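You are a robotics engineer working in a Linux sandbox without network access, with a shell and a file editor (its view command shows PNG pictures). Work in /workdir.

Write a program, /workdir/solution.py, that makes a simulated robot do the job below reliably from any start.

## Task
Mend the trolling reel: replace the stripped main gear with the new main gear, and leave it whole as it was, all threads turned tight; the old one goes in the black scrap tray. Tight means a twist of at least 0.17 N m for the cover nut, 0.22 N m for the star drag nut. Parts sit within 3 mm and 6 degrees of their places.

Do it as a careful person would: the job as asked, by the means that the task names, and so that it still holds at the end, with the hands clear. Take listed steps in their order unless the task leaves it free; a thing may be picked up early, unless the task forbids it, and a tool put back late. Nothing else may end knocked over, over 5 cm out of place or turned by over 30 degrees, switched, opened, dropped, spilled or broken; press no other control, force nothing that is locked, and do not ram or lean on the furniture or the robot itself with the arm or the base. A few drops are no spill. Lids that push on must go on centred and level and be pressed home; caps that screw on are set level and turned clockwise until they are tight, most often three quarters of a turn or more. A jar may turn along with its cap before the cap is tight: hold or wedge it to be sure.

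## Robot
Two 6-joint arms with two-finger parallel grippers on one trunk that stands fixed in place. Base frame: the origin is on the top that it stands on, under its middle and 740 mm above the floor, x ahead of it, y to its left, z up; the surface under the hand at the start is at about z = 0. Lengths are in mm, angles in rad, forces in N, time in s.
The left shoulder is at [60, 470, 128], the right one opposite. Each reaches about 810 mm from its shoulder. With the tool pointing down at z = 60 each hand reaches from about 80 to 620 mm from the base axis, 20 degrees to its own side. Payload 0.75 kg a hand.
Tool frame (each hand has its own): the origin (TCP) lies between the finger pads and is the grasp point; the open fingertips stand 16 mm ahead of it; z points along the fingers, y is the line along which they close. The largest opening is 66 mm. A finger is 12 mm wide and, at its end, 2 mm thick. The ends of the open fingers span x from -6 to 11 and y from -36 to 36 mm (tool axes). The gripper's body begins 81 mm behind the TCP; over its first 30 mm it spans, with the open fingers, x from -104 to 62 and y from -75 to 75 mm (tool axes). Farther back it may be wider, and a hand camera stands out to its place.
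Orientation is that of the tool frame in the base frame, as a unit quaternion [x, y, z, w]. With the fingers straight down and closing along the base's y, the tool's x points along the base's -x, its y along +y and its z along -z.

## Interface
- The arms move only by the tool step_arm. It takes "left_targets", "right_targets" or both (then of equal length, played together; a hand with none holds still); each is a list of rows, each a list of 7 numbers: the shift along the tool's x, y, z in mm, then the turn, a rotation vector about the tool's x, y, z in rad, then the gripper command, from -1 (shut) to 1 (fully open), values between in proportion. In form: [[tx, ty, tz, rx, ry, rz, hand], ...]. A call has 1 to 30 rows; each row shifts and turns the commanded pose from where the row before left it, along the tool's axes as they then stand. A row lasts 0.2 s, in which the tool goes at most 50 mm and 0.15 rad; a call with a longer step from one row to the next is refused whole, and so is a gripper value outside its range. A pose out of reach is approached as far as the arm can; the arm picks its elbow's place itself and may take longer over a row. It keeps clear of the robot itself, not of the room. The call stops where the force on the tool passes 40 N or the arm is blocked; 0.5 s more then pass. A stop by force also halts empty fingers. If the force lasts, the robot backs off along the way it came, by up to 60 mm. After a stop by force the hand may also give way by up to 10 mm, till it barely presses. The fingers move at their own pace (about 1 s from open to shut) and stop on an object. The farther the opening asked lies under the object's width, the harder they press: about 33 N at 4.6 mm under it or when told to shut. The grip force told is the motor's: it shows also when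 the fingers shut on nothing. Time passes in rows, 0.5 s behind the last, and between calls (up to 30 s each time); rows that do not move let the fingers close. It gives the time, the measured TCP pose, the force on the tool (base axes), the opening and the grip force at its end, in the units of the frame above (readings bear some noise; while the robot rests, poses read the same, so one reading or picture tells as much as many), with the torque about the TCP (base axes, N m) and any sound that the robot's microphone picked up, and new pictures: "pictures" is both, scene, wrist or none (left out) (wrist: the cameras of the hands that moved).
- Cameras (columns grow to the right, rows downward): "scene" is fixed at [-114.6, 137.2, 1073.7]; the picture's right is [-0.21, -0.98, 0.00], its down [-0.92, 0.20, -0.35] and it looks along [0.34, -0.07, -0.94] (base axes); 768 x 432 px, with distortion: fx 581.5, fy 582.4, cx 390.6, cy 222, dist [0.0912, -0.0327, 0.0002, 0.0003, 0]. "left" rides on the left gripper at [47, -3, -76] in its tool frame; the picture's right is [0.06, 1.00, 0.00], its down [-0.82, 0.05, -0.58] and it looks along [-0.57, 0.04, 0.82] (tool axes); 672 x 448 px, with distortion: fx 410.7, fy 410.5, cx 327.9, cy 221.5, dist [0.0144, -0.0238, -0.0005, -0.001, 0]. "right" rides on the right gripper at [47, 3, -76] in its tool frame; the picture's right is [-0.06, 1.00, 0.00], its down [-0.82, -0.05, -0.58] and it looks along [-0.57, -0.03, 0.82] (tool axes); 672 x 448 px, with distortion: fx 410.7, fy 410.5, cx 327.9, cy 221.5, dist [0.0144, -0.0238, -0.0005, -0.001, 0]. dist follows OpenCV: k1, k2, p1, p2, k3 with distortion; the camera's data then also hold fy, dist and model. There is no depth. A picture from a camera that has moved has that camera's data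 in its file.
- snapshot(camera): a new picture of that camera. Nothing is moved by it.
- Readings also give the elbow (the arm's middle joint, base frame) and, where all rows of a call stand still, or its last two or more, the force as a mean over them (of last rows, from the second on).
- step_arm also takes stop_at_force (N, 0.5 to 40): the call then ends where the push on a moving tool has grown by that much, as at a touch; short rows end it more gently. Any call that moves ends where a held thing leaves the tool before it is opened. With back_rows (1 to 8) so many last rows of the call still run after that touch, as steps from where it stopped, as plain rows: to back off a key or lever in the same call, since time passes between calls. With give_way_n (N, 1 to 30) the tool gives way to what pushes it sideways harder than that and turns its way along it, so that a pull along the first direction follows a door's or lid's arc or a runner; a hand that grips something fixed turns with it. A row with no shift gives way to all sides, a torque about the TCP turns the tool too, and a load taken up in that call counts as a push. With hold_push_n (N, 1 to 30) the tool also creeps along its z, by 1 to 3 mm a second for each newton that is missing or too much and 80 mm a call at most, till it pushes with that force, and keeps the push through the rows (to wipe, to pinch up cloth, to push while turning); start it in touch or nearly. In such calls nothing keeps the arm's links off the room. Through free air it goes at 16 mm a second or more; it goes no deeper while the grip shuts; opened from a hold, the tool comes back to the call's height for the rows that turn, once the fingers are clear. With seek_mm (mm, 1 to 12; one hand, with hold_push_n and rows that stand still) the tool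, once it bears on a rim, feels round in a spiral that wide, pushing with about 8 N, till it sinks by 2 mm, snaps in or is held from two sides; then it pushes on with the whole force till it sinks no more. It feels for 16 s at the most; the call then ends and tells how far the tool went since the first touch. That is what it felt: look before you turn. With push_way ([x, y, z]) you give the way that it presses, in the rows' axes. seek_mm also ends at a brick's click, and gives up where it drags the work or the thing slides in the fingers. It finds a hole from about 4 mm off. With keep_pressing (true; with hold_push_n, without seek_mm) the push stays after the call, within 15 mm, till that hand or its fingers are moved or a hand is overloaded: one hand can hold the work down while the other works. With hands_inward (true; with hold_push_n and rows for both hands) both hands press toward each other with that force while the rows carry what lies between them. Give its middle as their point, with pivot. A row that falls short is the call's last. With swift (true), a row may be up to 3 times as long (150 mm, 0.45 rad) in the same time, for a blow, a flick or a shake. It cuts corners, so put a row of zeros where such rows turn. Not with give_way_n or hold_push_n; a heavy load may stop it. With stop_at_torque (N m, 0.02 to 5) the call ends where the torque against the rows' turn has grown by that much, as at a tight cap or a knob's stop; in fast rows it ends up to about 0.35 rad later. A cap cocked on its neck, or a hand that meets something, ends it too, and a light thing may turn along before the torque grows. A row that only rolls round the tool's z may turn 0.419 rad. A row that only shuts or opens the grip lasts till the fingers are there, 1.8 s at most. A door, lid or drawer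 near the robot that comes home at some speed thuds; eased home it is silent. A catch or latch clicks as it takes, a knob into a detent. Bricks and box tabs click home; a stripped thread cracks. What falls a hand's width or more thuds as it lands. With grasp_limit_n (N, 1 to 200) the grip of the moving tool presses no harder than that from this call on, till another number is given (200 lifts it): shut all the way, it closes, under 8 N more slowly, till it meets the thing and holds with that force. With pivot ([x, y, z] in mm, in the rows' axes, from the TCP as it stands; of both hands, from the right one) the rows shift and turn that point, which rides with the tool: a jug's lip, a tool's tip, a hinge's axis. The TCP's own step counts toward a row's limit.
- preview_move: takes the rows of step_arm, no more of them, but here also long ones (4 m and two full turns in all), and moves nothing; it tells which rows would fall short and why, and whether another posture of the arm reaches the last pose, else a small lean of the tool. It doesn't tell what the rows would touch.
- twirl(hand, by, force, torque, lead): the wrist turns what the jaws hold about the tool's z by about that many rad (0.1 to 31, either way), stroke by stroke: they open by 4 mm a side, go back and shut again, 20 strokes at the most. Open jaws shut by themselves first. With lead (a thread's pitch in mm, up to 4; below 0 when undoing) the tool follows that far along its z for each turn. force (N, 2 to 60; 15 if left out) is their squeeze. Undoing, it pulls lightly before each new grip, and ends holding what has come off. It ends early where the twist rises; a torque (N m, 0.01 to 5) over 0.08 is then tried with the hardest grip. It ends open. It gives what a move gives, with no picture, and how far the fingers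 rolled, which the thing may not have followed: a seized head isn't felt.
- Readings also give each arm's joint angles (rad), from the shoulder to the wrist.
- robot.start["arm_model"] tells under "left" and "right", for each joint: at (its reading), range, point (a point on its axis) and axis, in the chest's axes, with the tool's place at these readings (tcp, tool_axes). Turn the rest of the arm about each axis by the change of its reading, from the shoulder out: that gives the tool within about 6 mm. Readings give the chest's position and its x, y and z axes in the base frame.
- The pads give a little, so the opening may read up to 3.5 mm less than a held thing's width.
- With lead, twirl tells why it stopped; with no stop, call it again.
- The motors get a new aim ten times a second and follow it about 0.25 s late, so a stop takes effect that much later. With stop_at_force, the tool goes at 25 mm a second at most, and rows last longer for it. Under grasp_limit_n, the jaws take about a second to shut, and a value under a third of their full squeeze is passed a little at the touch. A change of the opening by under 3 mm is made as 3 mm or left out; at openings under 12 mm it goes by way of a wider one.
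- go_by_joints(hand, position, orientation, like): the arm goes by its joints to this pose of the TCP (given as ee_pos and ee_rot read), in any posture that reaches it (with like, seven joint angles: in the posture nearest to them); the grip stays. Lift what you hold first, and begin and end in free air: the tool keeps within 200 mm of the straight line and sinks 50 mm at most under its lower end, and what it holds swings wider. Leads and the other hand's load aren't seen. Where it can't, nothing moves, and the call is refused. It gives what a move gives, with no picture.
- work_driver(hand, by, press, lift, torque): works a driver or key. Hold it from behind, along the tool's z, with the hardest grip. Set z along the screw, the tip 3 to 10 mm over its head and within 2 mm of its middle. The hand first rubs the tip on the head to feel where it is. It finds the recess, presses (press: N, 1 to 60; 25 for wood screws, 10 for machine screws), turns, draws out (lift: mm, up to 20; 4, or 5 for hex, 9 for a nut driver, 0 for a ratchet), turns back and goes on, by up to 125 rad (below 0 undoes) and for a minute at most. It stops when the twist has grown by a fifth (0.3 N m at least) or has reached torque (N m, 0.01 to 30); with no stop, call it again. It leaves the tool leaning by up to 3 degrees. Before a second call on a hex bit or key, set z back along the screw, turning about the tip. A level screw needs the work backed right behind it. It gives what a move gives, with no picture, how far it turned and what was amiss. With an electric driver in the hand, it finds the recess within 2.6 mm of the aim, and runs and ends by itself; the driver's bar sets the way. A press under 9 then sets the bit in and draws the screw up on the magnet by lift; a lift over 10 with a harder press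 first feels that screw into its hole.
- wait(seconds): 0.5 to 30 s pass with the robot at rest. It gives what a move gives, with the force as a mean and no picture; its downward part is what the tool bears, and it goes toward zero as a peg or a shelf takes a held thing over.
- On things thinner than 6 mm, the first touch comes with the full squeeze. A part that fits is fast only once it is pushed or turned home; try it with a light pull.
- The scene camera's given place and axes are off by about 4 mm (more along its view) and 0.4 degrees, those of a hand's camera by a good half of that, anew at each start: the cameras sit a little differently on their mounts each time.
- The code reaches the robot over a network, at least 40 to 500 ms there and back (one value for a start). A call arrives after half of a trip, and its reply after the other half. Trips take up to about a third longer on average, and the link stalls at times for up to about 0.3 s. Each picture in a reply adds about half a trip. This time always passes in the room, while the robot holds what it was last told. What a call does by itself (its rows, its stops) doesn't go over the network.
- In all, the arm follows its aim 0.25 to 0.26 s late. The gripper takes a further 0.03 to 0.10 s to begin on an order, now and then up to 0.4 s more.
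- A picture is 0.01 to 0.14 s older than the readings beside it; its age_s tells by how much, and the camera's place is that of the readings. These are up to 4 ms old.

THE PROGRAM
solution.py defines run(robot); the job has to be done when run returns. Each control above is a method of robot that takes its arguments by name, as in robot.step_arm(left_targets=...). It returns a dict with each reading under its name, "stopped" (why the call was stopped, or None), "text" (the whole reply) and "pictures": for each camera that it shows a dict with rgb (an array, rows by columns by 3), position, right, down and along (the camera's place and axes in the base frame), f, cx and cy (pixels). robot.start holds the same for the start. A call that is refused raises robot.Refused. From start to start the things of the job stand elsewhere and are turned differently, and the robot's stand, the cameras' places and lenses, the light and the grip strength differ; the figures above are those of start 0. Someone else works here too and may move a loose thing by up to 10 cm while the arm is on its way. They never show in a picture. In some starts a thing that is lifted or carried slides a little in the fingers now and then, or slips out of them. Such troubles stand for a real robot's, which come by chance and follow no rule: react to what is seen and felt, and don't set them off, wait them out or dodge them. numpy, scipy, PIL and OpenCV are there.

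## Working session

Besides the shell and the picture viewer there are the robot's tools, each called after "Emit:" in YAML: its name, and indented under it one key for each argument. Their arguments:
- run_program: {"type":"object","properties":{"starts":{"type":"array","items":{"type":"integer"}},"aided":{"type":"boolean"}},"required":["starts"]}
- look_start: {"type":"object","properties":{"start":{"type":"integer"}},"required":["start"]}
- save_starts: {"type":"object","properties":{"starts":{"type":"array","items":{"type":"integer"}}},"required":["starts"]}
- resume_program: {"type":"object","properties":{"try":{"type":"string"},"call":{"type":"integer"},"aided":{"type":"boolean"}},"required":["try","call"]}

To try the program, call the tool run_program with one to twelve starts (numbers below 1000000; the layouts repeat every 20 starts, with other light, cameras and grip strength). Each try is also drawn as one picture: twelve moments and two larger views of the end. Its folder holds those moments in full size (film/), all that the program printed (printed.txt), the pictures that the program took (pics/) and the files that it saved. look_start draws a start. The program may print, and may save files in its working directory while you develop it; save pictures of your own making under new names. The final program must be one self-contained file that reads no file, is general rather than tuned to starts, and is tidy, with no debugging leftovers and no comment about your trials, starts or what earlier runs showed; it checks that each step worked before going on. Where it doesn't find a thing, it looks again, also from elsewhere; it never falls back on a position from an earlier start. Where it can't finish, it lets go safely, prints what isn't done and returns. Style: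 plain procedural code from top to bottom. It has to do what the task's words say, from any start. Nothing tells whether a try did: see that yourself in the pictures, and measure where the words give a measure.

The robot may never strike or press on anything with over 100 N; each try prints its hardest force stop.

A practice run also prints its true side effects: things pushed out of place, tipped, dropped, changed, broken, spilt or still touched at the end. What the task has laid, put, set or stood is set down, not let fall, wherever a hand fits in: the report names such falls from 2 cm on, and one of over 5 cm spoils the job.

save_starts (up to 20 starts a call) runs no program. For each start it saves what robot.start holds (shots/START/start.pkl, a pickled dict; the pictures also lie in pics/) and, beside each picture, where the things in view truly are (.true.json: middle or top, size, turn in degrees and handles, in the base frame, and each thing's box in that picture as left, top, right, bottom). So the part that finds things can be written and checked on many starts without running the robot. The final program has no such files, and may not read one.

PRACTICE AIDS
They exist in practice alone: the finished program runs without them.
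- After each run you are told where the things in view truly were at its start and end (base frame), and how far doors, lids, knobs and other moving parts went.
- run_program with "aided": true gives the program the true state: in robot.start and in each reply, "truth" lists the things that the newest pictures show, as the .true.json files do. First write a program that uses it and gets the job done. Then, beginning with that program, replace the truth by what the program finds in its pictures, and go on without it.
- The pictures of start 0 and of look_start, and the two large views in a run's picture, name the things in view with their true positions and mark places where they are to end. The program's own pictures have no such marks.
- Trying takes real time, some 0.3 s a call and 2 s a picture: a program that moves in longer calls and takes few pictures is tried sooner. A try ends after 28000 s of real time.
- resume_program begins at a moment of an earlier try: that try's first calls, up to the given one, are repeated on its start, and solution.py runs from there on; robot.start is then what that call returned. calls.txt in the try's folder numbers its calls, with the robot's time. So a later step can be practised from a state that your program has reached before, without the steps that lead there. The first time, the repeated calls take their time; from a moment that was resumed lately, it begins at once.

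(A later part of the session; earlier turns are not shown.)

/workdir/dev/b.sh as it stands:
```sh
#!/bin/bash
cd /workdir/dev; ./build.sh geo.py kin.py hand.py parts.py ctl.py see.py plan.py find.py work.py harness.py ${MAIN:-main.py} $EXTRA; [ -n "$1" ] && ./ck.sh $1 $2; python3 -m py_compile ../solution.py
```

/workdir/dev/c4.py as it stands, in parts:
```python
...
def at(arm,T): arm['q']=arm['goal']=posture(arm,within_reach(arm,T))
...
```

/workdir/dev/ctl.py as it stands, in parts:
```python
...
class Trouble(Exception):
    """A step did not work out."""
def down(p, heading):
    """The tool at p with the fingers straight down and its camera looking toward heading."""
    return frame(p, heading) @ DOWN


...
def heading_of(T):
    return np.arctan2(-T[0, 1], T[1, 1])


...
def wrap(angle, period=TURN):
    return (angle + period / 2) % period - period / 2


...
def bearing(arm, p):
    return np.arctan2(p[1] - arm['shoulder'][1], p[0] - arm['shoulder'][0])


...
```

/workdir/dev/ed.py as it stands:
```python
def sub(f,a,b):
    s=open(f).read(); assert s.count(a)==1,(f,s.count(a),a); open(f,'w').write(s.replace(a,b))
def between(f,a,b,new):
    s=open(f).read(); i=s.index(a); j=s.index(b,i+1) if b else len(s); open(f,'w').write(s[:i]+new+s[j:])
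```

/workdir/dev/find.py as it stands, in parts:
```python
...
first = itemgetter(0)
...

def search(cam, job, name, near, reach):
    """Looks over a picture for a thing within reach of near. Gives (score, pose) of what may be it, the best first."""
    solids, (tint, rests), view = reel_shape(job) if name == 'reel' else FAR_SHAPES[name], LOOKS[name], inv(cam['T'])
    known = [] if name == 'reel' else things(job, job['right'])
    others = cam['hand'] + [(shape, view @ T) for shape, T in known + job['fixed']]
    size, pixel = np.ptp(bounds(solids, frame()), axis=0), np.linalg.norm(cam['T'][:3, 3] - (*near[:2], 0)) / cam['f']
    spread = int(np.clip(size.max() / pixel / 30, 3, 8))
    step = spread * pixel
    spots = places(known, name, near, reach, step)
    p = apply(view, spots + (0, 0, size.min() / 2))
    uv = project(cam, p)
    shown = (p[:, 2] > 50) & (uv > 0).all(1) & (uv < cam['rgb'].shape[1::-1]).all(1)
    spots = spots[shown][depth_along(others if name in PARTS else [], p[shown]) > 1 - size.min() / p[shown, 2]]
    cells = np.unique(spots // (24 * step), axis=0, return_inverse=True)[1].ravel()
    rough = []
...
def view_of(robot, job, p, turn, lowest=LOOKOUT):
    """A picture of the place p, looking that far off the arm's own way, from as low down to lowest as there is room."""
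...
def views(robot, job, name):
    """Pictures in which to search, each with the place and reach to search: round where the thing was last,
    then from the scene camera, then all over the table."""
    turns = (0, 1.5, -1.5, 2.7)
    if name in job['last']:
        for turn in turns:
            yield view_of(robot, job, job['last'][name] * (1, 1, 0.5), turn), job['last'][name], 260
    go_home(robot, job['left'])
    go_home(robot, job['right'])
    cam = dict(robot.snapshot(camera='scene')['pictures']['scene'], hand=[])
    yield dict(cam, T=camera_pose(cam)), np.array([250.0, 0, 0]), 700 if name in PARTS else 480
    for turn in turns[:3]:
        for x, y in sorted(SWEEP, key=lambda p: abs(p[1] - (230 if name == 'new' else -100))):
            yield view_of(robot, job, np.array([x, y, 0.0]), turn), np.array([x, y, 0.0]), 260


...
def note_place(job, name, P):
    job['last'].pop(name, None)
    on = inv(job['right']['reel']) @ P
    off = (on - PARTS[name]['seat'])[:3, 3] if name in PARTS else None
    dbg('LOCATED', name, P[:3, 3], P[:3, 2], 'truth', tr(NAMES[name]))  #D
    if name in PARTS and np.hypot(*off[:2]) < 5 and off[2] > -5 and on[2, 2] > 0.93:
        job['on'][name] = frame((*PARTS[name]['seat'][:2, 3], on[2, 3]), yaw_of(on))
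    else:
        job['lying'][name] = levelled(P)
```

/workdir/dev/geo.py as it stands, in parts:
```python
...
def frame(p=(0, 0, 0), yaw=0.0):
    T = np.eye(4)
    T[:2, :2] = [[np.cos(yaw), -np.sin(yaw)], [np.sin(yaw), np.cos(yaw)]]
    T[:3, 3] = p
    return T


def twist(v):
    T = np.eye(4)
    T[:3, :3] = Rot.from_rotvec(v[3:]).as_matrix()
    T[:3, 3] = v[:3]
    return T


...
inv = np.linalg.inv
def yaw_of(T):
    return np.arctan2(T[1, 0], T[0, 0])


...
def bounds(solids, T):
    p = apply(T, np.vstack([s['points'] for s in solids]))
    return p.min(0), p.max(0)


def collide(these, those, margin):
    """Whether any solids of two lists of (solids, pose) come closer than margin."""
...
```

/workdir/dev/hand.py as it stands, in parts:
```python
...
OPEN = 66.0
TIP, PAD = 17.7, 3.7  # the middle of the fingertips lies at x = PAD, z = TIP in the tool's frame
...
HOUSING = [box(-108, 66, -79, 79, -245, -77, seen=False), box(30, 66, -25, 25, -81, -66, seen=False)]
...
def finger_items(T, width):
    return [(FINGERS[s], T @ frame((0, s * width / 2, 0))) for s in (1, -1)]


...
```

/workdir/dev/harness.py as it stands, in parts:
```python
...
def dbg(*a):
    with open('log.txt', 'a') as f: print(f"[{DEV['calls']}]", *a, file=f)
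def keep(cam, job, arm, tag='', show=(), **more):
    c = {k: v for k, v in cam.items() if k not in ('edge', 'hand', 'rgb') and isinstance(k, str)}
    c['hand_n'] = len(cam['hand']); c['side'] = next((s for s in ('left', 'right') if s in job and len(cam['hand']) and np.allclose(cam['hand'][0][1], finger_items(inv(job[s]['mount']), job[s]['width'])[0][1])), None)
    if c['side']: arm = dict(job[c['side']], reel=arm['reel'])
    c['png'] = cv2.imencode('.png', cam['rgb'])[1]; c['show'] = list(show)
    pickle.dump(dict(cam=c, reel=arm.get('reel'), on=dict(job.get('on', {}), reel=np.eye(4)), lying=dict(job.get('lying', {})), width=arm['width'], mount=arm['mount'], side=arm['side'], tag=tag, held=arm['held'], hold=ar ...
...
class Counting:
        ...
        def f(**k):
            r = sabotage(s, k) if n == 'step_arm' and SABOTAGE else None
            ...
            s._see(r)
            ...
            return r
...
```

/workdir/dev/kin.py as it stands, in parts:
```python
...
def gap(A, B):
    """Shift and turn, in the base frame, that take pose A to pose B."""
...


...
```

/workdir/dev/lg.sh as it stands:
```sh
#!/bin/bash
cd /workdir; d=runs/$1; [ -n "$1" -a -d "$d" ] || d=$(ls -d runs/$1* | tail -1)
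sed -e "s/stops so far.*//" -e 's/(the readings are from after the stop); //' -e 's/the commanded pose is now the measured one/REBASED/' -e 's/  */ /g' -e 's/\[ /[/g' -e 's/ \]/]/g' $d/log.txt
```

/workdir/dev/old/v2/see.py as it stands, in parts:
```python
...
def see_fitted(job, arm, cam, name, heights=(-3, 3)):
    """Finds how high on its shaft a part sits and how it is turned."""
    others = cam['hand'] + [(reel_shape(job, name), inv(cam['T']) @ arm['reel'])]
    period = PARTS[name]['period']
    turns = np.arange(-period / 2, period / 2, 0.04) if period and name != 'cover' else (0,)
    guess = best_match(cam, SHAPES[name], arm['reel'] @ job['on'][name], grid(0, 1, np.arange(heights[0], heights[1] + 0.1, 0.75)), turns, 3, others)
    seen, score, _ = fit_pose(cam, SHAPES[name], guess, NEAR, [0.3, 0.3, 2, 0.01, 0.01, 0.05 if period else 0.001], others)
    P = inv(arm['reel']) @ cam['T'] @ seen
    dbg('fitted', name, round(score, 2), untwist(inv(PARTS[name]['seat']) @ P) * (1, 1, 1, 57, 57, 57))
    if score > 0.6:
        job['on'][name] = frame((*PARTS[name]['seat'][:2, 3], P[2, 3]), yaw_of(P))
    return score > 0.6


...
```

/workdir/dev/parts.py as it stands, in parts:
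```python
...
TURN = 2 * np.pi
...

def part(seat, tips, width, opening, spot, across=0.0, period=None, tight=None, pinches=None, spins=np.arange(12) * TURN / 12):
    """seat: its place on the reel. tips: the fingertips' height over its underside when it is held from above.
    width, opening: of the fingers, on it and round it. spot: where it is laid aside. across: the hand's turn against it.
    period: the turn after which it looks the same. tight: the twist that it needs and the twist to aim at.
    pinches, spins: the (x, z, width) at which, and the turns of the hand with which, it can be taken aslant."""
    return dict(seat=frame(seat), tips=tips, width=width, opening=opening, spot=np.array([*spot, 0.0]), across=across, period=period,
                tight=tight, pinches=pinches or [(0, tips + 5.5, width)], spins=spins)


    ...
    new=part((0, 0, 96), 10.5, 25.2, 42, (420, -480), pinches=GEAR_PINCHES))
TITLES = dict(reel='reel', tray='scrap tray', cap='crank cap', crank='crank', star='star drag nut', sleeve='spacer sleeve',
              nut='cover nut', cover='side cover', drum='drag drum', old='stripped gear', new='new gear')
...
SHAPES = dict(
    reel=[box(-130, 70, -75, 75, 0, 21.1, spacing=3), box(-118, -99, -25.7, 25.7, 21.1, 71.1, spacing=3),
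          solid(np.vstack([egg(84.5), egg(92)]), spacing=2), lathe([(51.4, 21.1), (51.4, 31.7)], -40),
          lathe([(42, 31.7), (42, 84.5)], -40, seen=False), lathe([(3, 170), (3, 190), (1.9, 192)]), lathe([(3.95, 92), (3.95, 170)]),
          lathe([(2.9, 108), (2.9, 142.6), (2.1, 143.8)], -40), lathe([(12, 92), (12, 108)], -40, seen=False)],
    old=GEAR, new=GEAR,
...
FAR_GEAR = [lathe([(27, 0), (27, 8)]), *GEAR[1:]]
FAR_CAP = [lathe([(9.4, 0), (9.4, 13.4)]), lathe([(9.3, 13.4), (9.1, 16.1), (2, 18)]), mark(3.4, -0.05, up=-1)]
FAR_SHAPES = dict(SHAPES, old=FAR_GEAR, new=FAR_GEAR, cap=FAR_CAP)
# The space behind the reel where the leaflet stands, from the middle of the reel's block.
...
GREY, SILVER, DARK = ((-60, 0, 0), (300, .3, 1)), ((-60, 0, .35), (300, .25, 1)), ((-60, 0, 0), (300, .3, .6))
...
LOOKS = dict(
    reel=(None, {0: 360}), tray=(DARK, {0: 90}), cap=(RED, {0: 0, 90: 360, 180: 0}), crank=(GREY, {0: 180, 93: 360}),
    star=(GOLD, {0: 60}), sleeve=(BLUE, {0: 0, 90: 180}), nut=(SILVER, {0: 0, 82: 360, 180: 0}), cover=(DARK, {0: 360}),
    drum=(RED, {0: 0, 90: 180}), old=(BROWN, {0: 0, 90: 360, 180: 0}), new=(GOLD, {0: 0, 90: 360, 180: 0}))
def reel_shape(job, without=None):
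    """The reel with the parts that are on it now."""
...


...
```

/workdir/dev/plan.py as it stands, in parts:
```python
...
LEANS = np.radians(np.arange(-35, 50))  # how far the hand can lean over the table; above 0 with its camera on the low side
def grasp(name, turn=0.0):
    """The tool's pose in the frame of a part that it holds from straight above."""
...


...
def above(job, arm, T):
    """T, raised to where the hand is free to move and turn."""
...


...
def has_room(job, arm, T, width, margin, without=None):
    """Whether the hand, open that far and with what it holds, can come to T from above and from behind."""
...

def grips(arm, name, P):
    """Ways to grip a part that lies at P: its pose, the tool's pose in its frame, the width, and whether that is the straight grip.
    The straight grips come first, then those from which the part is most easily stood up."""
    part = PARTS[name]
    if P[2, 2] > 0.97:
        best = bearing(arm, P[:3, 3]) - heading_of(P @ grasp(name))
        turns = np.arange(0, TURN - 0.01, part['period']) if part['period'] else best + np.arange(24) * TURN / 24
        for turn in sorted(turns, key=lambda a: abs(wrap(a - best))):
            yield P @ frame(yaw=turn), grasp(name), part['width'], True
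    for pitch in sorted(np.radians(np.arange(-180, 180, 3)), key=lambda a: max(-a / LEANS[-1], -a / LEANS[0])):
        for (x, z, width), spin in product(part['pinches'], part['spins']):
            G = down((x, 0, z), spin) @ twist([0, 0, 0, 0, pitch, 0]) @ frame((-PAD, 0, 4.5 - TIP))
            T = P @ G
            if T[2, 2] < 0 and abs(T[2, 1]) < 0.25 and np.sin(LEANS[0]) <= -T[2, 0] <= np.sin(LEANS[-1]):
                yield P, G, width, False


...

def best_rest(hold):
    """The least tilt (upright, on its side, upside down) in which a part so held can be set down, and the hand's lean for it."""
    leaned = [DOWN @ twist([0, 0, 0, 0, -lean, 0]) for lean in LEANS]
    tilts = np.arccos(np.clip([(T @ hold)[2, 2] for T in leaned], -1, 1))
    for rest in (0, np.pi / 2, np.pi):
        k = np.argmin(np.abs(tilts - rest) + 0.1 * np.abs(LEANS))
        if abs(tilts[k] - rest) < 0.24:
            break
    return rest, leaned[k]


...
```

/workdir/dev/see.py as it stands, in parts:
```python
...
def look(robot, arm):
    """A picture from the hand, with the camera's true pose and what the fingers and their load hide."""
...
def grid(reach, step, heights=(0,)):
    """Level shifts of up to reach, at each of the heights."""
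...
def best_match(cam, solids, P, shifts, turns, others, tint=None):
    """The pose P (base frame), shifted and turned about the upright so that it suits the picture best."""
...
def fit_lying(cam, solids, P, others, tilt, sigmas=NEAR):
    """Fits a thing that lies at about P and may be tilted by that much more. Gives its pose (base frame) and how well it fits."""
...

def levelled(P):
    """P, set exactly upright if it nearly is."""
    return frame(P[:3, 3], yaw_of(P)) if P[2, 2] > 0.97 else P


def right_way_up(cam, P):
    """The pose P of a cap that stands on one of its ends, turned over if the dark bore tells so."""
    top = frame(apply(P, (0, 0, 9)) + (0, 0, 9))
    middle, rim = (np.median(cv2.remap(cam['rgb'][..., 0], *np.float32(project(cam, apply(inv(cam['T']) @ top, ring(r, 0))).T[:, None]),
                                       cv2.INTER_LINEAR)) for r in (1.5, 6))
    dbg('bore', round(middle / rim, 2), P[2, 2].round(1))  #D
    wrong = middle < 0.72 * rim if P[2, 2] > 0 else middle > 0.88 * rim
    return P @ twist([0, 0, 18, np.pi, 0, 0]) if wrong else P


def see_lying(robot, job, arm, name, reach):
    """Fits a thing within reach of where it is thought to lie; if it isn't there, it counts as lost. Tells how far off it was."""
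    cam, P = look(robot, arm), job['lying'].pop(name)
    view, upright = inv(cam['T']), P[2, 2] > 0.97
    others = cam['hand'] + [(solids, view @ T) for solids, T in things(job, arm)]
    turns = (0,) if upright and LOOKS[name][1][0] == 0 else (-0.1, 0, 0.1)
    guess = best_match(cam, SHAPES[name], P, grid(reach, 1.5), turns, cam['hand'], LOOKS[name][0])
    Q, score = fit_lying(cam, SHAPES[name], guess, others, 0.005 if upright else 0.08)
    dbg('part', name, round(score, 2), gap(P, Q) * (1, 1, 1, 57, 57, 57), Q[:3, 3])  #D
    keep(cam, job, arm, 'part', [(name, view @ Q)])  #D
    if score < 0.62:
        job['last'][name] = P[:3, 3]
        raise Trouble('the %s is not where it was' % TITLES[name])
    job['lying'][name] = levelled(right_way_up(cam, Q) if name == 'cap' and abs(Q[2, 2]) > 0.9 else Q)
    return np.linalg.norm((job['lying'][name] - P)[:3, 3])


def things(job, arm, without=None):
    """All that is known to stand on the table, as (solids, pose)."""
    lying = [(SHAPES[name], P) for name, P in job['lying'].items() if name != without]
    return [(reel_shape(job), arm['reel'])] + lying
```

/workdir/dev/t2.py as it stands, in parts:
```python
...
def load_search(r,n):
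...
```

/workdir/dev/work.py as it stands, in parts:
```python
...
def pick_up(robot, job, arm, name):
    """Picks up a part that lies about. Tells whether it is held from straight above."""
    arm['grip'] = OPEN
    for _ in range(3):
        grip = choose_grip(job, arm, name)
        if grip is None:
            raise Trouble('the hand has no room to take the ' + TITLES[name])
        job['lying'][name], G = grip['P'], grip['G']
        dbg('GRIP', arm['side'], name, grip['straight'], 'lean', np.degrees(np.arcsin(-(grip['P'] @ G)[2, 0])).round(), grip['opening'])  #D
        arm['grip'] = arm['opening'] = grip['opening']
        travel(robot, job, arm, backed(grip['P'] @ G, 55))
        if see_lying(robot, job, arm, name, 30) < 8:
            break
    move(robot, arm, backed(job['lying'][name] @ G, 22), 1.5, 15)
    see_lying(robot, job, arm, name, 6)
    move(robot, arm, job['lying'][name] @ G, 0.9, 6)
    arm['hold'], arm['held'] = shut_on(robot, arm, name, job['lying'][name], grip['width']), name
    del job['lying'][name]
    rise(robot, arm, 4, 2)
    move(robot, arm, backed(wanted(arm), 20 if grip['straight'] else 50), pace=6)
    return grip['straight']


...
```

```bash
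cd /workdir/dev; cat > ev.sh <<'E'
#!/bin/bash
# ev.sh RUN FROM TO : the events of a run
./lg.sh $1 | awk -F'[][]' -v a=${2:-0} -v b=${3:-99999} '$2>=a && $2<=b' | grep -E "search|LOCATED|TROUBLE|GRIP|SABOT|part |set |fitted|rests" | sed -e 's/; cpu.*//' | cut -c1-${W:-150}
E
chmod +x ev.sh; for s in 7 8 9 10; do echo "--- $s"; ./lg.sh 032_start$s | grep -E "LOCATED|TROUBLE|SABOT" | grep -v "tray\|slipped" | cut -c1-140 | awk '!s[substr($0,8,50)]++'; done
```

```text
--- 7
[93] LOCATED crank [344.95 -401.63 10.34] [-0.49 -0.86 -0.15] truth ([339.0, -416.0, 11.0], 149.0, 93)
[97] TROUBLE the crank is not where it was [353.43 -480.47 61.26]
[115] LOCATED crank [304.25 -328.37 11.4] [-0.42 -0.89 -0.19] truth ([299.0, -342.0, 11.0], 154.0, 93)
[702] LOCATED new [131.22 286.13 11.47] [-0.03 -0.01 1.] truth ([141.0, 279.0, 13.0], -59.0, 0)
[797] SABOTAGE drum [343.8, -466.1, 107.4]
[814] LOCATED drum [341.38 -465.46 -2.89] [-0.1 -0.1 0.99] truth ([341.0, -465.0, 5.0], 179.0, 0)
[880] SABOTAGE cover [394.1, -523.9, 262.7]
[895] LOCATED cover [393.07 -567.44 -6.71] [-0.09 0.01 1.] truth ([400.0, -541.0, 25.0], -119.0, 0)
[953] SABOTAGE nut [175.4, -8.7, 238.9]
[978] LOCATED nut [215.5 -129.78 6.33] [-0.61 0.74 0.28] truth ([206.0, -120.0, 11.0], 44.0, 74)
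[981] TROUBLE the hand has no room to take the cover nut [299.4 -468.81 295.41]
[1005] TROUBLE the hand has no room to take the cover nut [299.27 -470.9 296.1]
--- 8
[472] SABOTAGE old [184.9, -252.7, 236.7]
[556] LOCATED old [174.7 -263.07 4.86] [-0.03 -0.01 1.] truth ([184.0, -267.0, 13.0], -121.0, 0)
[641] LOCATED new [187.07 242.96 12.45] [0.04 -0.01 1.] truth ([195.0, 238.0, 13.0], -94.0, 0)
[741] SABOTAGE drum [311.4, -388.7, 223.5]
[758] LOCATED drum [308.01 -410.06 -1.21] [-0.02 -0.05 1.] truth ([316.0, -416.0, 5.0], 113.0, 0)
[1080] SABOTAGE star [282.4, -485.0, 211.2]
[1097] LOCATED star [272.98 -465.74 -0.67] [-0.03 -0.04 1.] truth ([280.0, -474.0, 6.0], 178.0, 0)
[1228] SABOTAGE crank [184.1, -80.6, 211.8]
[1245] LOCATED crank [173.7 -89.51 168.5] [0.02 -0.02 1.] truth ([186.0, -95.0, 187.0], -98.0, 0)
[1245] TROUBLE a place is out of reach [183.61 -103.7 281.35]
[1256] TROUBLE a place is out of reach [171.05 -109.56 253.1]
[1267] TROUBLE a place is out of reach [171.44 -109.94 250.92]
[1278] TROUBLE a place is out of reach [172.14 -110.22 250.89]
--- 9
[62] SABOTAGE crank [267.3, -205.6, 200.8]
[78] LOCATED crank [234.43 -147.18 -0.91] [-0.01 -0.01 1.] truth ([234.0, -148.0, 18.0], 171.0, 0)
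[430] SABOTAGE nut [172.5, -28.5, 232.5]
[446] LOCATED nut [159.89 -8.83 142.64] [0.01 -0.01 1.] truth ([161.0, -9.0, 155.0], -168.0, 0)
[629] LOCATED new [159.84 272.62 13.64] [0.02 -0.03 1.] truth ([168.0, 270.0, 13.0], -103.0, 0)
[642] SABOTAGE new [277.1, -7.9, 83.4]
[716] TROUBLE the new gear is nowhere to be seen [309.26 -438.73 282.19]
[788] TROUBLE the new gear is nowhere to be seen [310.5 -438.34 283.73]
[870] LOCATED new [276.72 0.37 7.38] [0.02 0.04 1.] truth ([281.0, 0.0, 9.0], -127.0, 0)
[1014] TROUBLE the cover nut is not where it was [342.24 -551.07 55.53]
[1031] LOCATED nut [416.95 -537.14 1.14] [0.01 -0. 1.] truth ([414.0, -541.0, 13.0], 108.0, 0)
[1044] SABOTAGE nut [351.6, -405.7, 239.3]
[1063] LOCATED nut [418.3 -596.64 26.18] [0.01 0. -1.] truth ([415.0, -600.0, 13.0], -113.0, 180)
[1412] SABOTAGE star [242.0, -380.6, 222.6]
[1428] LOCATED star [245.94 -381.41 -0.46] [-0.01 -0.02 1.] truth ([243.0, -387.0, 6.0], -145.0, 0)
--- 10
[63] SABOTAGE crank [239.6, -366.7, 179.2]
[209] LOCATED crank [201.38 -161.74 21.57] [-0.01 -0.95 -0.32] truth ([124.0, -273.0, 22.0], 9.0, 180)
[209] TROUBLE the hand has no room to take the crank [298.16 -469.44 299.01]
[224] TROUBLE the hand has no room to take the crank [299.13 -467.34 298.94]
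```

```bash
cd /workdir/dev; W=110 ./ev.sh 032_start9 642 690 | head -12; W=110 ./ev.sh 032_start9 845 872 | tail -5;  W=110 ./ev.sh 032_start10 64 100 | head -8; W=130 ./ev.sh 032_start7 90 100; W=130 ./ev.sh 032_start7 960 980; W=130 ./ev.sh 032_start8 480 556 | head -8
```

```text
[642] SABOTAGE new [277.1, -7.9, 83.4]
[642] TROUBLE the new gear has slipped from the fingers [296.17 -470.53 303.35]
[657] search new 0.36 [280. 1. 5.] 2; 0.27 [278. -3. 21.] 173; 0.19 [280. -2. 28.] 97
[660] search new 0.19 [283. -2. 7.] 4; 0.16 [282. -4. 17.] 170; 0.07 [286. -5. 26.] 96
[662] search new 0.20 [277. 1. 7.] 3; 0.17 [275. 0. 19.] 170; 0.09 [275. 1. 26.] 92
[664] search new 0.20 [279. -2. 8.] 3; 0.16 [278. -3. 19.] 171; 0.07 [278. -2. 24.] 92
[667] search new 0.33 [282. 2. 4.] 2; 0.28 [285. -2. 21.] 171; 0.17 [284. 0. 28.] 97
[669] search new 0.36 [279. 0. 5.] 2; 0.25 [275. 1. 21.] 172; 0.18 [276. 0. 28.] 97
[672] search new 0.07 [156. 67. 119.] 84; 0.06 [152. 72. 120.] 93; 0.05 [173. 63. 120.] 94
[675] search new 0.56 [287. 9. 0.] 1; 0.50 [283. 11. 18.] 178; 0.26 [283. 9. 27.] 91
[677] search new 0.46 [261. 22. 26.] 93; 0.45 [269. -3. 1.] 3; 0.44 [261. 21. 26.] 92
[680] search new 0.44 [280. 1. 3.] 2; 0.32 [277. -4. 19.] 176; 0.23 [276. -7. 27.] 90
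[865] search new 0.02 [213. 301. 27.] 91; 0.02 [236. 309. 27.] 92; 0.02 [235. 308. 27.] 94
[868] search new 0.05 [255. -467. 28.] 177; 0.04 [260. -473. 11.] 2; 0.03 [251. -451. 37.] 84
[870] search new 0.07 [274. -469. 38.] 88; 0.06 [268. -466. 38.] 88; 0.05 [276. -466. 38.] 82
[870] LOCATED new [276.72 0.37 7.38] [0.02 0.04 1.] truth ([281.0, 0.0, 9.0], -127.0, 0)
[870] GRIP right new True lean -0.0 42.0
[78] search crank 0.08 [223. -234. 3.] 1; 0.05 [262. -280. 11.] 91
[80] search crank 0.20 [210. -191. -1.] 2; 0.20 [208. -186. 11.] 86; 0.14 [166. -343. 16.] 89
[83] search crank 0.24 [201. -162. 22.] 108; 0.13 [204. -174. -2.] 18; 0.09 [204. -171. 1.] 1
[87] search crank cpu 64
[91] search crank 0.21 [196. -162. 22.] 107; 0.15 [195. -173. -3.] 18; 0.13 [195. -173. -3.] 18
[95] search crank 0.10 [215. -353. 0.] 8
[98] search crank 0.18 [206. -342. 18.] 90; 0.13 [150. -283. 42.] 98; 0.12 [135. -281. 37.] 77
[100] search crank 0.16 [167. -352. 40.] 87; 0.09 [278. -311. 15.] 89
[91] search crank 0.43 [345. -403. 13.] 98; 0.14 [361. -413. 14.] 98; 0.11 [355. -398. 11.] 94
[93] search crank 0.45 [345. -402. 10.] 98; 0.44 [345. -402. 13.] 105; 0.14 [344. -409. 11.] 99
[93] LOCATED crank [344.95 -401.63 10.34] [-0.49 -0.86 -0.15] truth ([339.0, -416.0, 11.0], 149.0, 93)
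[93] GRIP right crank False lean -32.0 36
[97] part crank 0.02 [0.48 -28.91 -0.09 -0.93 0.45 0.24] [345.43 -430.54 10.25]
[97] TROUBLE the crank is not where it was [353.43 -480.47 61.26]
[968] search nut 0.15 [98. 5. 10.] 82; 0.10 [126. -7. 141.] 85; 0.09 [123. 195. -0.] 4
[970] search nut 0.13 [-24. -40. 10.] 84; 0.11 [182. -23. 148.] 76; 0.11 [137. -82. 30.] 84
[972] search nut 0.13 [220. -130. 9.] 80; 0.11 [224. -111. 9.] 80; 0.07 [201. -132. 10.] 82
[975] search nut 0.17 [217. -132. 9.] 78; 0.10 [186. -23. 151.] 79; 0.09 [199. -123. 11.] 87
[978] search nut 0.37 [216. -130. 6.] 73; 0.17 [216. -135. 12.] 85; 0.13 [196. -115. 10.] 82
[978] LOCATED nut [215.5 -129.78 6.33] [-0.61 0.74 0.28] truth ([206.0, -120.0, 11.0], 44.0, 74)
[487] search old 0.37 [174. -263. 4.] 2; 0.19 [173. -265. 21.] 179; 0.08 [177. -265. 29.] 93
[489] search old 0.26 [175. -263. 5.] 1; 0.12 [177. -267. 22.] 173; 0.10 [178. -267. 29.] 94
[491] search old 0.29 [175. -263. 5.] 1; 0.15 [170. -265. 20.] 171; 0.08 [170. -263. 29.] 93
[493] search old 0.28 [174. -263. 5.] 1; 0.10 [172. -266. 20.] 173; 0.05 [171. -257. 28.] 86
[497] search old 0.35 [173. -263. 5.] 1; 0.24 [178. -265. 23.] 174; 0.13 [176. -264. 31.] 103
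[499] search old 0.36 [175. -265. 4.] 3; 0.25 [172. -263. 20.] 179; 0.12 [173. -262. 31.] 100
[502] search old 0.36 [174. -263. 6.] 1; 0.29 [178. -261. 24.] 173; 0.11 [176. -263. 30.] 101
[505] search old 0.06 [169. -108. 118.] 86; 0.04 [172. -95. 119.] 91; 0.02 [181. -94. 128.] 88
```

```bash
cd /workdir/dev; export OMP_NUM_THREADS=1; python3 - <<'E'
from ed import *
between('parts.py',"def part(seat","TITLES =",'''def part(seat, tips, width, opening, spot, across=0.0, period=None, tight=None, pinches=(), faces=(), spins=24):
    """seat: its place on the reel. tips: the fingertips' height over its underside when it is held from above.
    width, opening: of the fingers, on it and round it. spot: where it is laid aside. across: the hand's turn against it.
    period: the turn after which it looks the same. tight: the twist that it needs and the twist to aim at.
    pinches: the (x, z, width) at which it can be taken aslant, from any of spins sides. faces: the same, closing along its z."""
    return dict(seat=frame(seat), tips=tips, width=width, opening=opening, spot=np.array([*spot, 0.0]), across=across, period=period,
                tight=tight, pinches=pinches or [(0, tips + 5.5, width)], faces=faces, spins=spins)


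GEAR_GRIPS = dict(pinches=[(0, 15, 25.2), (0, 4, 54)], faces=[(19, 4, 8), (-19, 4, 8)])
PARTS = dict(
    cap=part((0, 0, 180), 3.5, 17.6, 34, (240, -550), faces=[(0, 9, 17.5)]),
    crank=part((0, 0, 170), 2, 21, 38, (285, -625), period=np.pi, spins=4,
               pinches=[(46.5, 24, 19), (-46.5, 24, 19)], faces=[(x, 5.2, 8.7) for x in (14, -14)]),
    star=part((0, 0, 158), 3, 37, 66, (270, -465), period=np.pi / 3, tight=(0.22, 0.40), spins=6),
    sleeve=part((0, 0, 142), 3.5, 16.4, 34, (290, -550), faces=[(0, 8, 15.5)]),
    nut=part((-40, 0, 130), 15.5, 22.6, 33, (340, -550), tight=(0.17, 0.30), pinches=[(0, 20.5, 22.6), (0, 6, 13.8)], faces=[(0, 12.5, 24.5)]),
    cover=part((0, 0, 92), 41, 41, 53, (445, -590), across=-np.pi / 2, period=TURN),
    drum=part((0, 0, 114), 2.5, 36.6, 54, (345, -465), faces=[(0, 5, 9.5)]),
    old=part((0, 0, 96), 10.5, 25.2, 42, (420, -480), **GEAR_GRIPS),
    new=part((0, 0, 96), 10.5, 25.2, 42, (420, -480), **GEAR_GRIPS))
''')
sub('parts.py',"nut=(SILVER, {0: 0, 82: 360, 180: 0})","nut=(SILVER, {0: 0, 75: 360, 90: 360, 180: 0})")
sub('parts.py',"FAR_SHAPES = dict(SHAPES, old=FAR_GEAR, new=FAR_GEAR, cap=FAR_CAP)","NEAR_SHAPES = dict(SHAPES, cap=MARKED_CAP)\nFAR_SHAPES = dict(NEAR_SHAPES, old=FAR_GEAR, new=FAR_GEAR)")
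sub('parts.py',"FAR_CAP =","MARKED_CAP =")
between('plan.py',"def grips(","def best_rest(",'''def slanted_grips(part, P, spots, turn, sway):
    """Grips at the spots of a part at P that the hand can lean to, with its fingers at most sway out of level.
    turn: of the hand, from closing across the part. Those come first from which the part is most easily stood up."""
    for pitch in sorted(np.radians(np.arange(-180, 180, 4)), key=lambda a: max(-a / LEANS[-1], -a / LEANS[0])):
        leaned = twist([0, 0, 0, turn, 0, 0]) @ twist([0, 0, 0, 0, pitch, 0]) @ frame((-PAD, 0, 4.5 - TIP))
        for (x, z, width), spin in product(spots, np.arange(0, TURN - 0.01, TURN / part['spins']) if turn == 0 else (0,)):
            G = down((x, 0, z), spin) @ leaned
            slant, cant, dip = P[2] @ G[:, :3]
            if dip < -0.55 and sway[0] <= abs(cant) < sway[1] and np.sin(LEANS[0]) <= -slant <= np.sin(LEANS[-1]):
                yield P, G, width, False


def grips(arm, name, P):
    """Ways to grip a part that lies at P, the best first: its pose, the tool's pose in its frame, the width,
    and whether that is the straight grip."""
    part = PARTS[name]
    if P[2, 2] > 0.999:
        best = bearing(arm, P[:3, 3]) - heading_of(P @ grasp(name))
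        turns = np.arange(0, TURN - 0.01, part['period']) if part['period'] else best + np.arange(24) * TURN / 24
        for turn in sorted(turns, key=lambda a: abs(wrap(a - best))):
            yield P @ frame(yaw=turn), grasp(name), part['width'], True
    yield from slanted_grips(part, P, part['pinches'], 0, (0, 0.22))
    yield from slanted_grips(part, P, part['pinches'], 0, (0.22, 0.65))
    for turn in (np.pi / 2, -np.pi / 2):
        yield from slanted_grips(part, P, part['faces'], turn, (0, 0.4))


def choose_grip(job, arm, name):
    """The first of the grips for which there is room, if need be with little to spare, or None."""
    part, lying = PARTS[name], job['lying'][name]
    floor = bounds(SHAPES[name], lying)[0][2]
    for spare, margin in ((part['opening'] - part['width'], 2), (9 + 8 * (name == 'star'), 0), (5 + 8 * (name == 'star'), -1)):
        for P, G, width, straight in grips(arm, name, lying):
            opening = min(OPEN, width + spare)
            hand = finger_items(P @ G, opening) + [(HOUSING, P @ G)]
            if min(bounds(solids, T)[0][2] for solids, T in hand) > floor + 0.5 and not collide(hand, [(SHAPES[name], P)], 0.5) \\
                    and has_room(job, arm, P @ G, opening, margin, name):
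                return dict(P=P, G=G, width=width, opening=opening, straight=straight)
    return None


''')
between('see.py',"def levelled(","def right_way_up(",'''def levelled(P):
    """P, set exactly upright."""
    return frame(P[:3, 3], yaw_of(P))


''')
between('see.py',"def see_lying(","def things(",'''def see_lying(robot, job, arm, name, reach):
    """Fits a thing within reach of where it is thought to lie; if it isn't there, it counts as lost. Tells how far off it was."""
    cam, P = look(robot, arm), job['lying'].pop(name)
    others = cam['hand'] + [(solids, inv(cam['T']) @ T) for solids, T in things(job, arm)]
    turns = (0,) if P[2, 2] > 0.999 and LOOKS[name][1][0] == 0 else (-0.1, 0, 0.1)
    guess = best_match(cam, SHAPES[name], P, grid(reach, 1.5), turns, cam['hand'], LOOKS[name][0])
    Q, score = fit_lying(cam, SHAPES[name], guess, others, 0.08)
    if P[2, 2] > 0.95:
        level, match = fit_lying(cam, SHAPES[name], levelled(guess), others, 0.005)
        dbg('level', name, round(match, 2), round(score, 2), np.degrees(Q[:2, 2]))  #D
        if match > score - 0.07 or name == 'tray':
            Q, score = levelled(level), match
    dbg('part', name, round(score, 2), gap(P, Q) * (1, 1, 1, 57, 57, 57), Q[:3, 3])  #D
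    keep(cam, job, arm, 'part', [(name, inv(cam['T']) @ Q)])  #D
    if score < 0.62:
        job['last'][name] = P[:3, 3]
        raise Trouble('the %s is not where it was' % TITLES[name])
    job['lying'][name] = Q = right_way_up(cam, Q) if name == 'cap' and abs(Q[2, 2]) > 0.9 else Q
    return np.linalg.norm(Q[:3, 3] - P[:3, 3]) + 50 * np.linalg.norm(Q[:3, 2] - P[:3, 2])


''')
sub('work.py',"if see_lying(robot, job, arm, name, 30) < 8:","if see_lying(robot, job, arm, name, 30) < 9:")
sub('find.py','''def search(cam, job, name, near, reach):
    """Looks over a picture for a thing within reach of near. Gives (score, pose) of what may be it, the best first."""
    solids, (tint, rests), view = reel_shape(job) if name == 'reel' else FAR_SHAPES[name], LOOKS[name], inv(cam['T'])
''','''def search(cam, job, name, near, reach):
    """Looks over a picture for a thing within reach of near. Gives (score, pose) of what may be it, the best first."""
    (tint, rests), view, pixel = LOOKS[name], inv(cam['T']), np.linalg.norm(cam['T'][:3, 3] - near) / cam['f']
    solids = reel_shape(job) if name == 'reel' else (FAR_SHAPES if pixel > 0.7 else NEAR_SHAPES)[name]
''')
sub('find.py',"    size, pixel = np.ptp(bounds(solids, frame()), axis=0), np.linalg.norm(cam['T'][:3, 3] - (*near[:2], 0)) / cam['f']\n","    size = np.ptp(bounds(solids, frame()), axis=0)\n")
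sub('find.py',"yield view_of(robot, job, job['last'][name] * (1, 1, 0.5), turn), job['last'][name], 260","yield view_of(robot, job, job['last'][name] * (1, 1, 0.5), turn), job['last'][name] * (1, 1, 0), 260")
sub('find.py',"""        job['on'][name] = frame((*PARTS[name]['seat'][:2, 3], on[2, 3]), yaw_of(on))
    else:
        job['lying'][name] = levelled(P)""","""        period = PARTS[name]['period']
        job['on'][name] = frame((*PARTS[name]['seat'][:2, 3], on[2, 3]), wrap(yaw_of(on), period) if period else 0)
    else:
        job['lying'][name] = levelled(P) if P[2, 2] > 0.98 else P""")
E
cat > t3.py <<'E'
from t2 import *
for r,n,name in [('032_start9',k,'new') for k in (660,662,664,629)]+[('032_start8',k,'old') for k in (489,491,493)]+[('032_start7',k,'nut') for k in (972,975,978)]+[('032_start7',702,'new'),('032_start8',641,'new')]:
    d,c,job=load_search(r,n)
    t=time.process_time(); f=search(c,job,name,d['near'],d['reach'])
    print(r,n,name,round(np.linalg.norm(c['T'][:3,3]-d['near'])/c['f'],2),*['%.2f %s %d;' % (s, P[:3, 3].round(), np.degrees(np.arccos(min(1, P[2, 2])))) for s, P in f[:3]],round(time.process_time()-t,1))
E
python3 t3.py; cat c5.py; sed -n 1,14p c4.py
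```

```text
032_start9 660 new 0.45 0.49 [280.   2.  -2.] 0; 0.34 [281.   2.  17.] 178; 0.27 [285. -14.  26.] 91; 1.3
032_start9 662 new 0.45 0.47 [281.   2.  -1.] 0; 0.42 [281.   2.  18.] 179; 0.20 [265.  -4.  27.] 90; 1.3
032_start9 664 new 0.44 0.49 [281.   2.  -1.] 0; 0.42 [281.   2.  18.] 179; 0.18 [274. -14.  27.] 91; 1.4
032_start9 629 new 0.93 0.06 [ 274. -469.   38.] 89; 0.05 [ 281. -473.   39.] 87; 0.04 [ 277. -470.   38.] 96; 4.1
032_start8 489 old 0.56 0.49 [ 174. -261.    1.] 0; 0.25 [ 174. -261.   20.] 178; 0.22 [ 177. -279.   30.] 91; 1.4
032_start8 491 old 0.57 0.52 [ 176. -263.    1.] 0; 0.34 [ 176. -263.   20.] 178; 0.15 [ 170. -259.   29.] 88; 1.4
032_start8 493 old 0.46 0.52 [ 175. -262.    1.] 0; 0.34 [ 175. -262.   20.] 178; 0.19 [ 167. -277.   30.] 89; 2.2
032_start7 972 nut 0.36 0.13 [ 219. -108.    8.] 78; 0.12 [ 226. -112.    9.] 80; 0.10 [ 225. -114.   11.] 87; 45.0
032_start7 975 nut 0.32 0.17 [191. -24. 141.] 82; 0.17 [213. -57. 143.] 92; 0.17 [ 218. -131.   10.] 81; 61.6
032_start7 978 nut 0.55 0.37 [ 215. -130.    6.] 72; 0.32 [ 216. -130.    6.] 77; 0.31 [ 215. -130.    6.] 72; 1.8
032_start7 702 new 0.93 0.06 [ 279. -473.   35.] 90; 0.06 [ 272. -469.   34.] 89; 0.04 [ 279. -468.   35.] 83; 4.3
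032_start8 641 new 0.93 0.07 [ 273. -467.   36.] 89; 0.07 [ 278. -468.   36.] 76; 0.06 [ 280. -471.   37.] 91; 4.2
from c4 import *
from find import resting
from collections import Counter
rng=np.random.default_rng(int(sys.argv[1])); order='cap crank star sleeve nut cover drum old'.split()
tally=Counter(); t00=time.time()
for it in range(int(sys.argv[2])):
    n=rng.integers(20); job=mkjob(n); r,l=job['right'],job['left']
    name=rng.choice(['cap','crank','sleeve','nut','cap','crank','sleeve','nut','drum','star','old','cover'])
    for m in order[:order.index(name)]: job['on'].pop(m); job['lying'][m]=frame(PARTS[m]['spot'])
    job['on'].pop(name)
    tilt=rng.choice(list(LOOKS[name][1])); zone=rng.choice(['reel','way','park'])
    while True:
        c={'reel':r['reel'][:3,3],'way':r['reel'][:3,3]+rng.uniform()*(PARTS[name]['spot']-r['reel'][:3,3]),'park':PARTS[name]['spot']}[zone]
        p=c+(*rng.normal(size=2)*(80 if zone=='reel' else 35),0)
        R=resting(SHAPES[name],np.radians(tilt),rng.uniform(0,TURN)); P=None
        for z in (0,4.2,21.3,92.2,130.2):
            Q=frame(p+(0,0,z))@R
            if not collide([(SHAPES[name],Q)],things(job,r),0.05):
                dot=[(([lathe([(1,-1),(1,1)])]),frame(p+(0,0,z)))]
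                if z==0 or collide(dot,things(job,r),0): P=Q
                break
        if P is not None and np.linalg.norm(p[:2]-(20,-20))>65: break
    job['lying'][name]=P; trace=[]; t0=time.time(); res='loop'
    for k in range(5):
        at(r,down((300,-470,300),0)); at(l,down((300,470,300),0))
        g=choose_grip(job,r,name); arm=r
        if g is None: g=choose_grip(job,l,name); arm=l
        if g is None: res='nogrip'; break
        trace.append(arm['side'][0]+'%d'%np.degrees(np.arcsin(-(g['P']@g['G'])[2,0])))
        if g['straight'] and arm is r: res='ok'; break
        take(job,arm,name,g); c=apply(l['reel'],(-30,0,0))
        try: T,q=put(job,arm,PARTS[name]['spot'] if arm is r else np.array([c[0]+130,0,0]),240,7)
        except Trouble: res='noplace'; break
        P2=job['lying'][name]; tl=np.degrees(np.arccos(np.clip(P2[2,2],-1,1))); trace.append('>%d'%tl)
        job['lying'][name]=frame((0,0,-bounds(SHAPES[name],P2)[0][2]))@P2
    tally[zone,res,k]+=1
    if res!='ok' or time.time()-t0>30: print(n,name,tilt,zone,(inv(r['reel'])@P)[:3,3].round(),P[:3,3].round(),res,*trace,'%.0fs'%(time.time()-t0),flush=True)
    if time.time()-t00>480: break
print(sorted((str(k[0]),k[1],k[2],v) for k,v in tally.items()))
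from vw import *
import ctl; ctl.dbg=lambda *a:None
from plan import *
import time
class R: pass
def mkjob(n):
    r=R(); r.start=pickle.load(open(f'/workdir/shots/{n}/start.pkl','rb'))
    d=json.load(open(f'/workdir/shots/{n}/pics/000_scene.true.json')); d=[v for v in d.values() if isinstance(v,list)][0]
    g={t['name']:t for t in d if 'centre' in t}; F=lambda t,z=0:frame((*t['centre'][:2],z),np.radians(t['yaw']))
    job=dict(on={n:p['seat'] for n,p in PARTS.items() if n!='new'},lying=dict(tray=F(g['black scrap tray'])),last={},right=new_arm(r,'right'),left=new_arm(r,'left'))
    for s in('left','right'): job[s]['reel']=F(g['trolling reel'])@frame((30,0,0))
    job['barred']=[(LEAFLET,frame((*g['trolling reel']['centre'][:2],0)))]; job['new']=F(g['new main gear'],4)
    return job
def at(arm,T): arm['q']=arm['goal']=posture(arm,within_reach(arm,T))
```

```bash
cd /workdir/dev; ls -la; wc -l geo.py kin.py hand.py parts.py ctl.py see.py plan.py find.py work.py harness.py main.py; cat b.sh build.sh
```

```text
total 320
drwxr-xr-x 3 agent agent  4096 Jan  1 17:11 .
drwxr-xr-x 9 agent agent  4096 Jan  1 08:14 ..
-rwxr-xr-x 1 agent agent   212 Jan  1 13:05 b.sh
-rwxr-xr-x 1 agent agent   132 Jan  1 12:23 build.sh
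-rw-r--r-- 1 agent agent  2861 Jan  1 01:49 bundle.py
-rw-r--r-- 1 agent agent  1030 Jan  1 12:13 c1.py
-rw-r--r-- 1 agent agent  1206 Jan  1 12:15 c2.py
-rw-r--r-- 1 agent agent  1106 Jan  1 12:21 c3.py
-rw-r--r-- 1 agent agent  2516 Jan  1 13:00 c4.py
-rw-r--r-- 1 agent agent  2379 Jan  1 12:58 c5.py
-rwxr-xr-x 1 agent agent   316 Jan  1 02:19 ck.sh
-rw-r--r-- 1 agent agent 11718 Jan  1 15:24 ctl.py
-rw-r--r-- 1 agent agent   241 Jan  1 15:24 ed.py
-rwxr-xr-x 1 agent agent   240 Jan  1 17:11 ev.sh
-rw-r--r-- 1 agent agent  2110 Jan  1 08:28 f1.py
-rw-r--r-- 1 agent agent  1226 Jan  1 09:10 f2.py
-rw-r--r-- 1 agent agent  1017 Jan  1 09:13 f3.py
-rw-r--r-- 1 agent agent  1207 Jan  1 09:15 f4.py
-rw-r--r-- 1 agent agent   454 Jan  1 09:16 f5.py
-rw-r--r-- 1 agent agent  9558 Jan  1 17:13 find.py
-rw-r--r-- 1 agent agent 11581 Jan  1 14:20 geo.py
-rw-r--r-- 1 agent agent  1735 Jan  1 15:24 hand.py
-rw-r--r-- 1 agent agent  2757 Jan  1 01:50 handeye.pkl
-rw-r--r-- 1 agent agent  4491 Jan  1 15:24 harness.py
-rw-r--r-- 1 agent agent  1826 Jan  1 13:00 kin.py
-rwxr-xr-x 1 agent agent   285 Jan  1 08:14 lg.sh
-rw-r--r-- 1 agent agent  4605 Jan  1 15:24 main.py
-rw-r--r-- 1 agent agent  1046 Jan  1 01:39 mont.py
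drwxr-xr-x 3 agent agent  4096 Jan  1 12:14 old
-rw-r--r-- 1 agent agent  1467 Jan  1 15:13 p1.py
-rw-r--r-- 1 agent agent  1445 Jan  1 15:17 p2.py
-rw-r--r-- 1 agent agent   541 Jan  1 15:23 p3.py
-rw-r--r-- 1 agent agent  6061 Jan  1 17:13 parts.py
-rw-r--r-- 1 agent agent  8411 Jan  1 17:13 plan.py
-rw-r--r-- 1 agent agent 17386 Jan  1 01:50 poses0.pkl
-rw-r--r-- 1 agent agent 18395 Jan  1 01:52 poses1.pkl
-rw-r--r-- 1 agent agent 18395 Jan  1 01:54 poses2.pkl
-rw-r--r-- 1 agent agent    81 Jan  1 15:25 sab.py
-rw-r--r-- 1 agent agent  9245 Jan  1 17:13 see.py
-rw-r--r-- 1 agent agent  1310 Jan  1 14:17 t1.py
-rw-r--r-- 1 agent agent  1495 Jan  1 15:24 t2.py
-rw-r--r-- 1 agent agent   537 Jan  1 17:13 t3.py
-rw-r--r-- 1 agent agent  1745 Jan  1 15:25 t4.py
-rw-r--r-- 1 agent agent   413 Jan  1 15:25 t5.py
-rw-r--r-- 1 agent agent  1879 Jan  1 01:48 util.py
-rw-r--r-- 1 agent agent  1533 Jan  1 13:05 vw.py
-rw-r--r-- 1 agent agent 13009 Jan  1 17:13 work.py
-rw-r--r-- 1 agent agent   989 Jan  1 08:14 y1.py
-rw-r--r-- 1 agent agent  4568 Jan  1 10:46 y2.py
-rw-r--r-- 1 agent agent   996 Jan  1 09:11 y3.py
-rw-r--r-- 1 agent agent  1090 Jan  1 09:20 y4.py
  275 geo.py
   45 kin.py
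   38 hand.py
   89 parts.py
  276 ctl.py
  174 see.py
  169 plan.py
  190 find.py
  306 work.py
   68 harness.py
  117 main.py
 1747 total
#!/bin/bash
cd /workdir/dev; ./build.sh geo.py kin.py hand.py parts.py ctl.py see.py plan.py find.py work.py harness.py ${MAIN:-main.py} $EXTRA; [ -n "$1" ] && ./ck.sh $1 $2; python3 -m py_compile ../solution.py
#!/bin/bash
cd /workdir/dev; cat "$@" | grep -v -E '^from (geo|kin|hand|util|ctl|parts|see|work|find|plan) import' > ../solution.py
```

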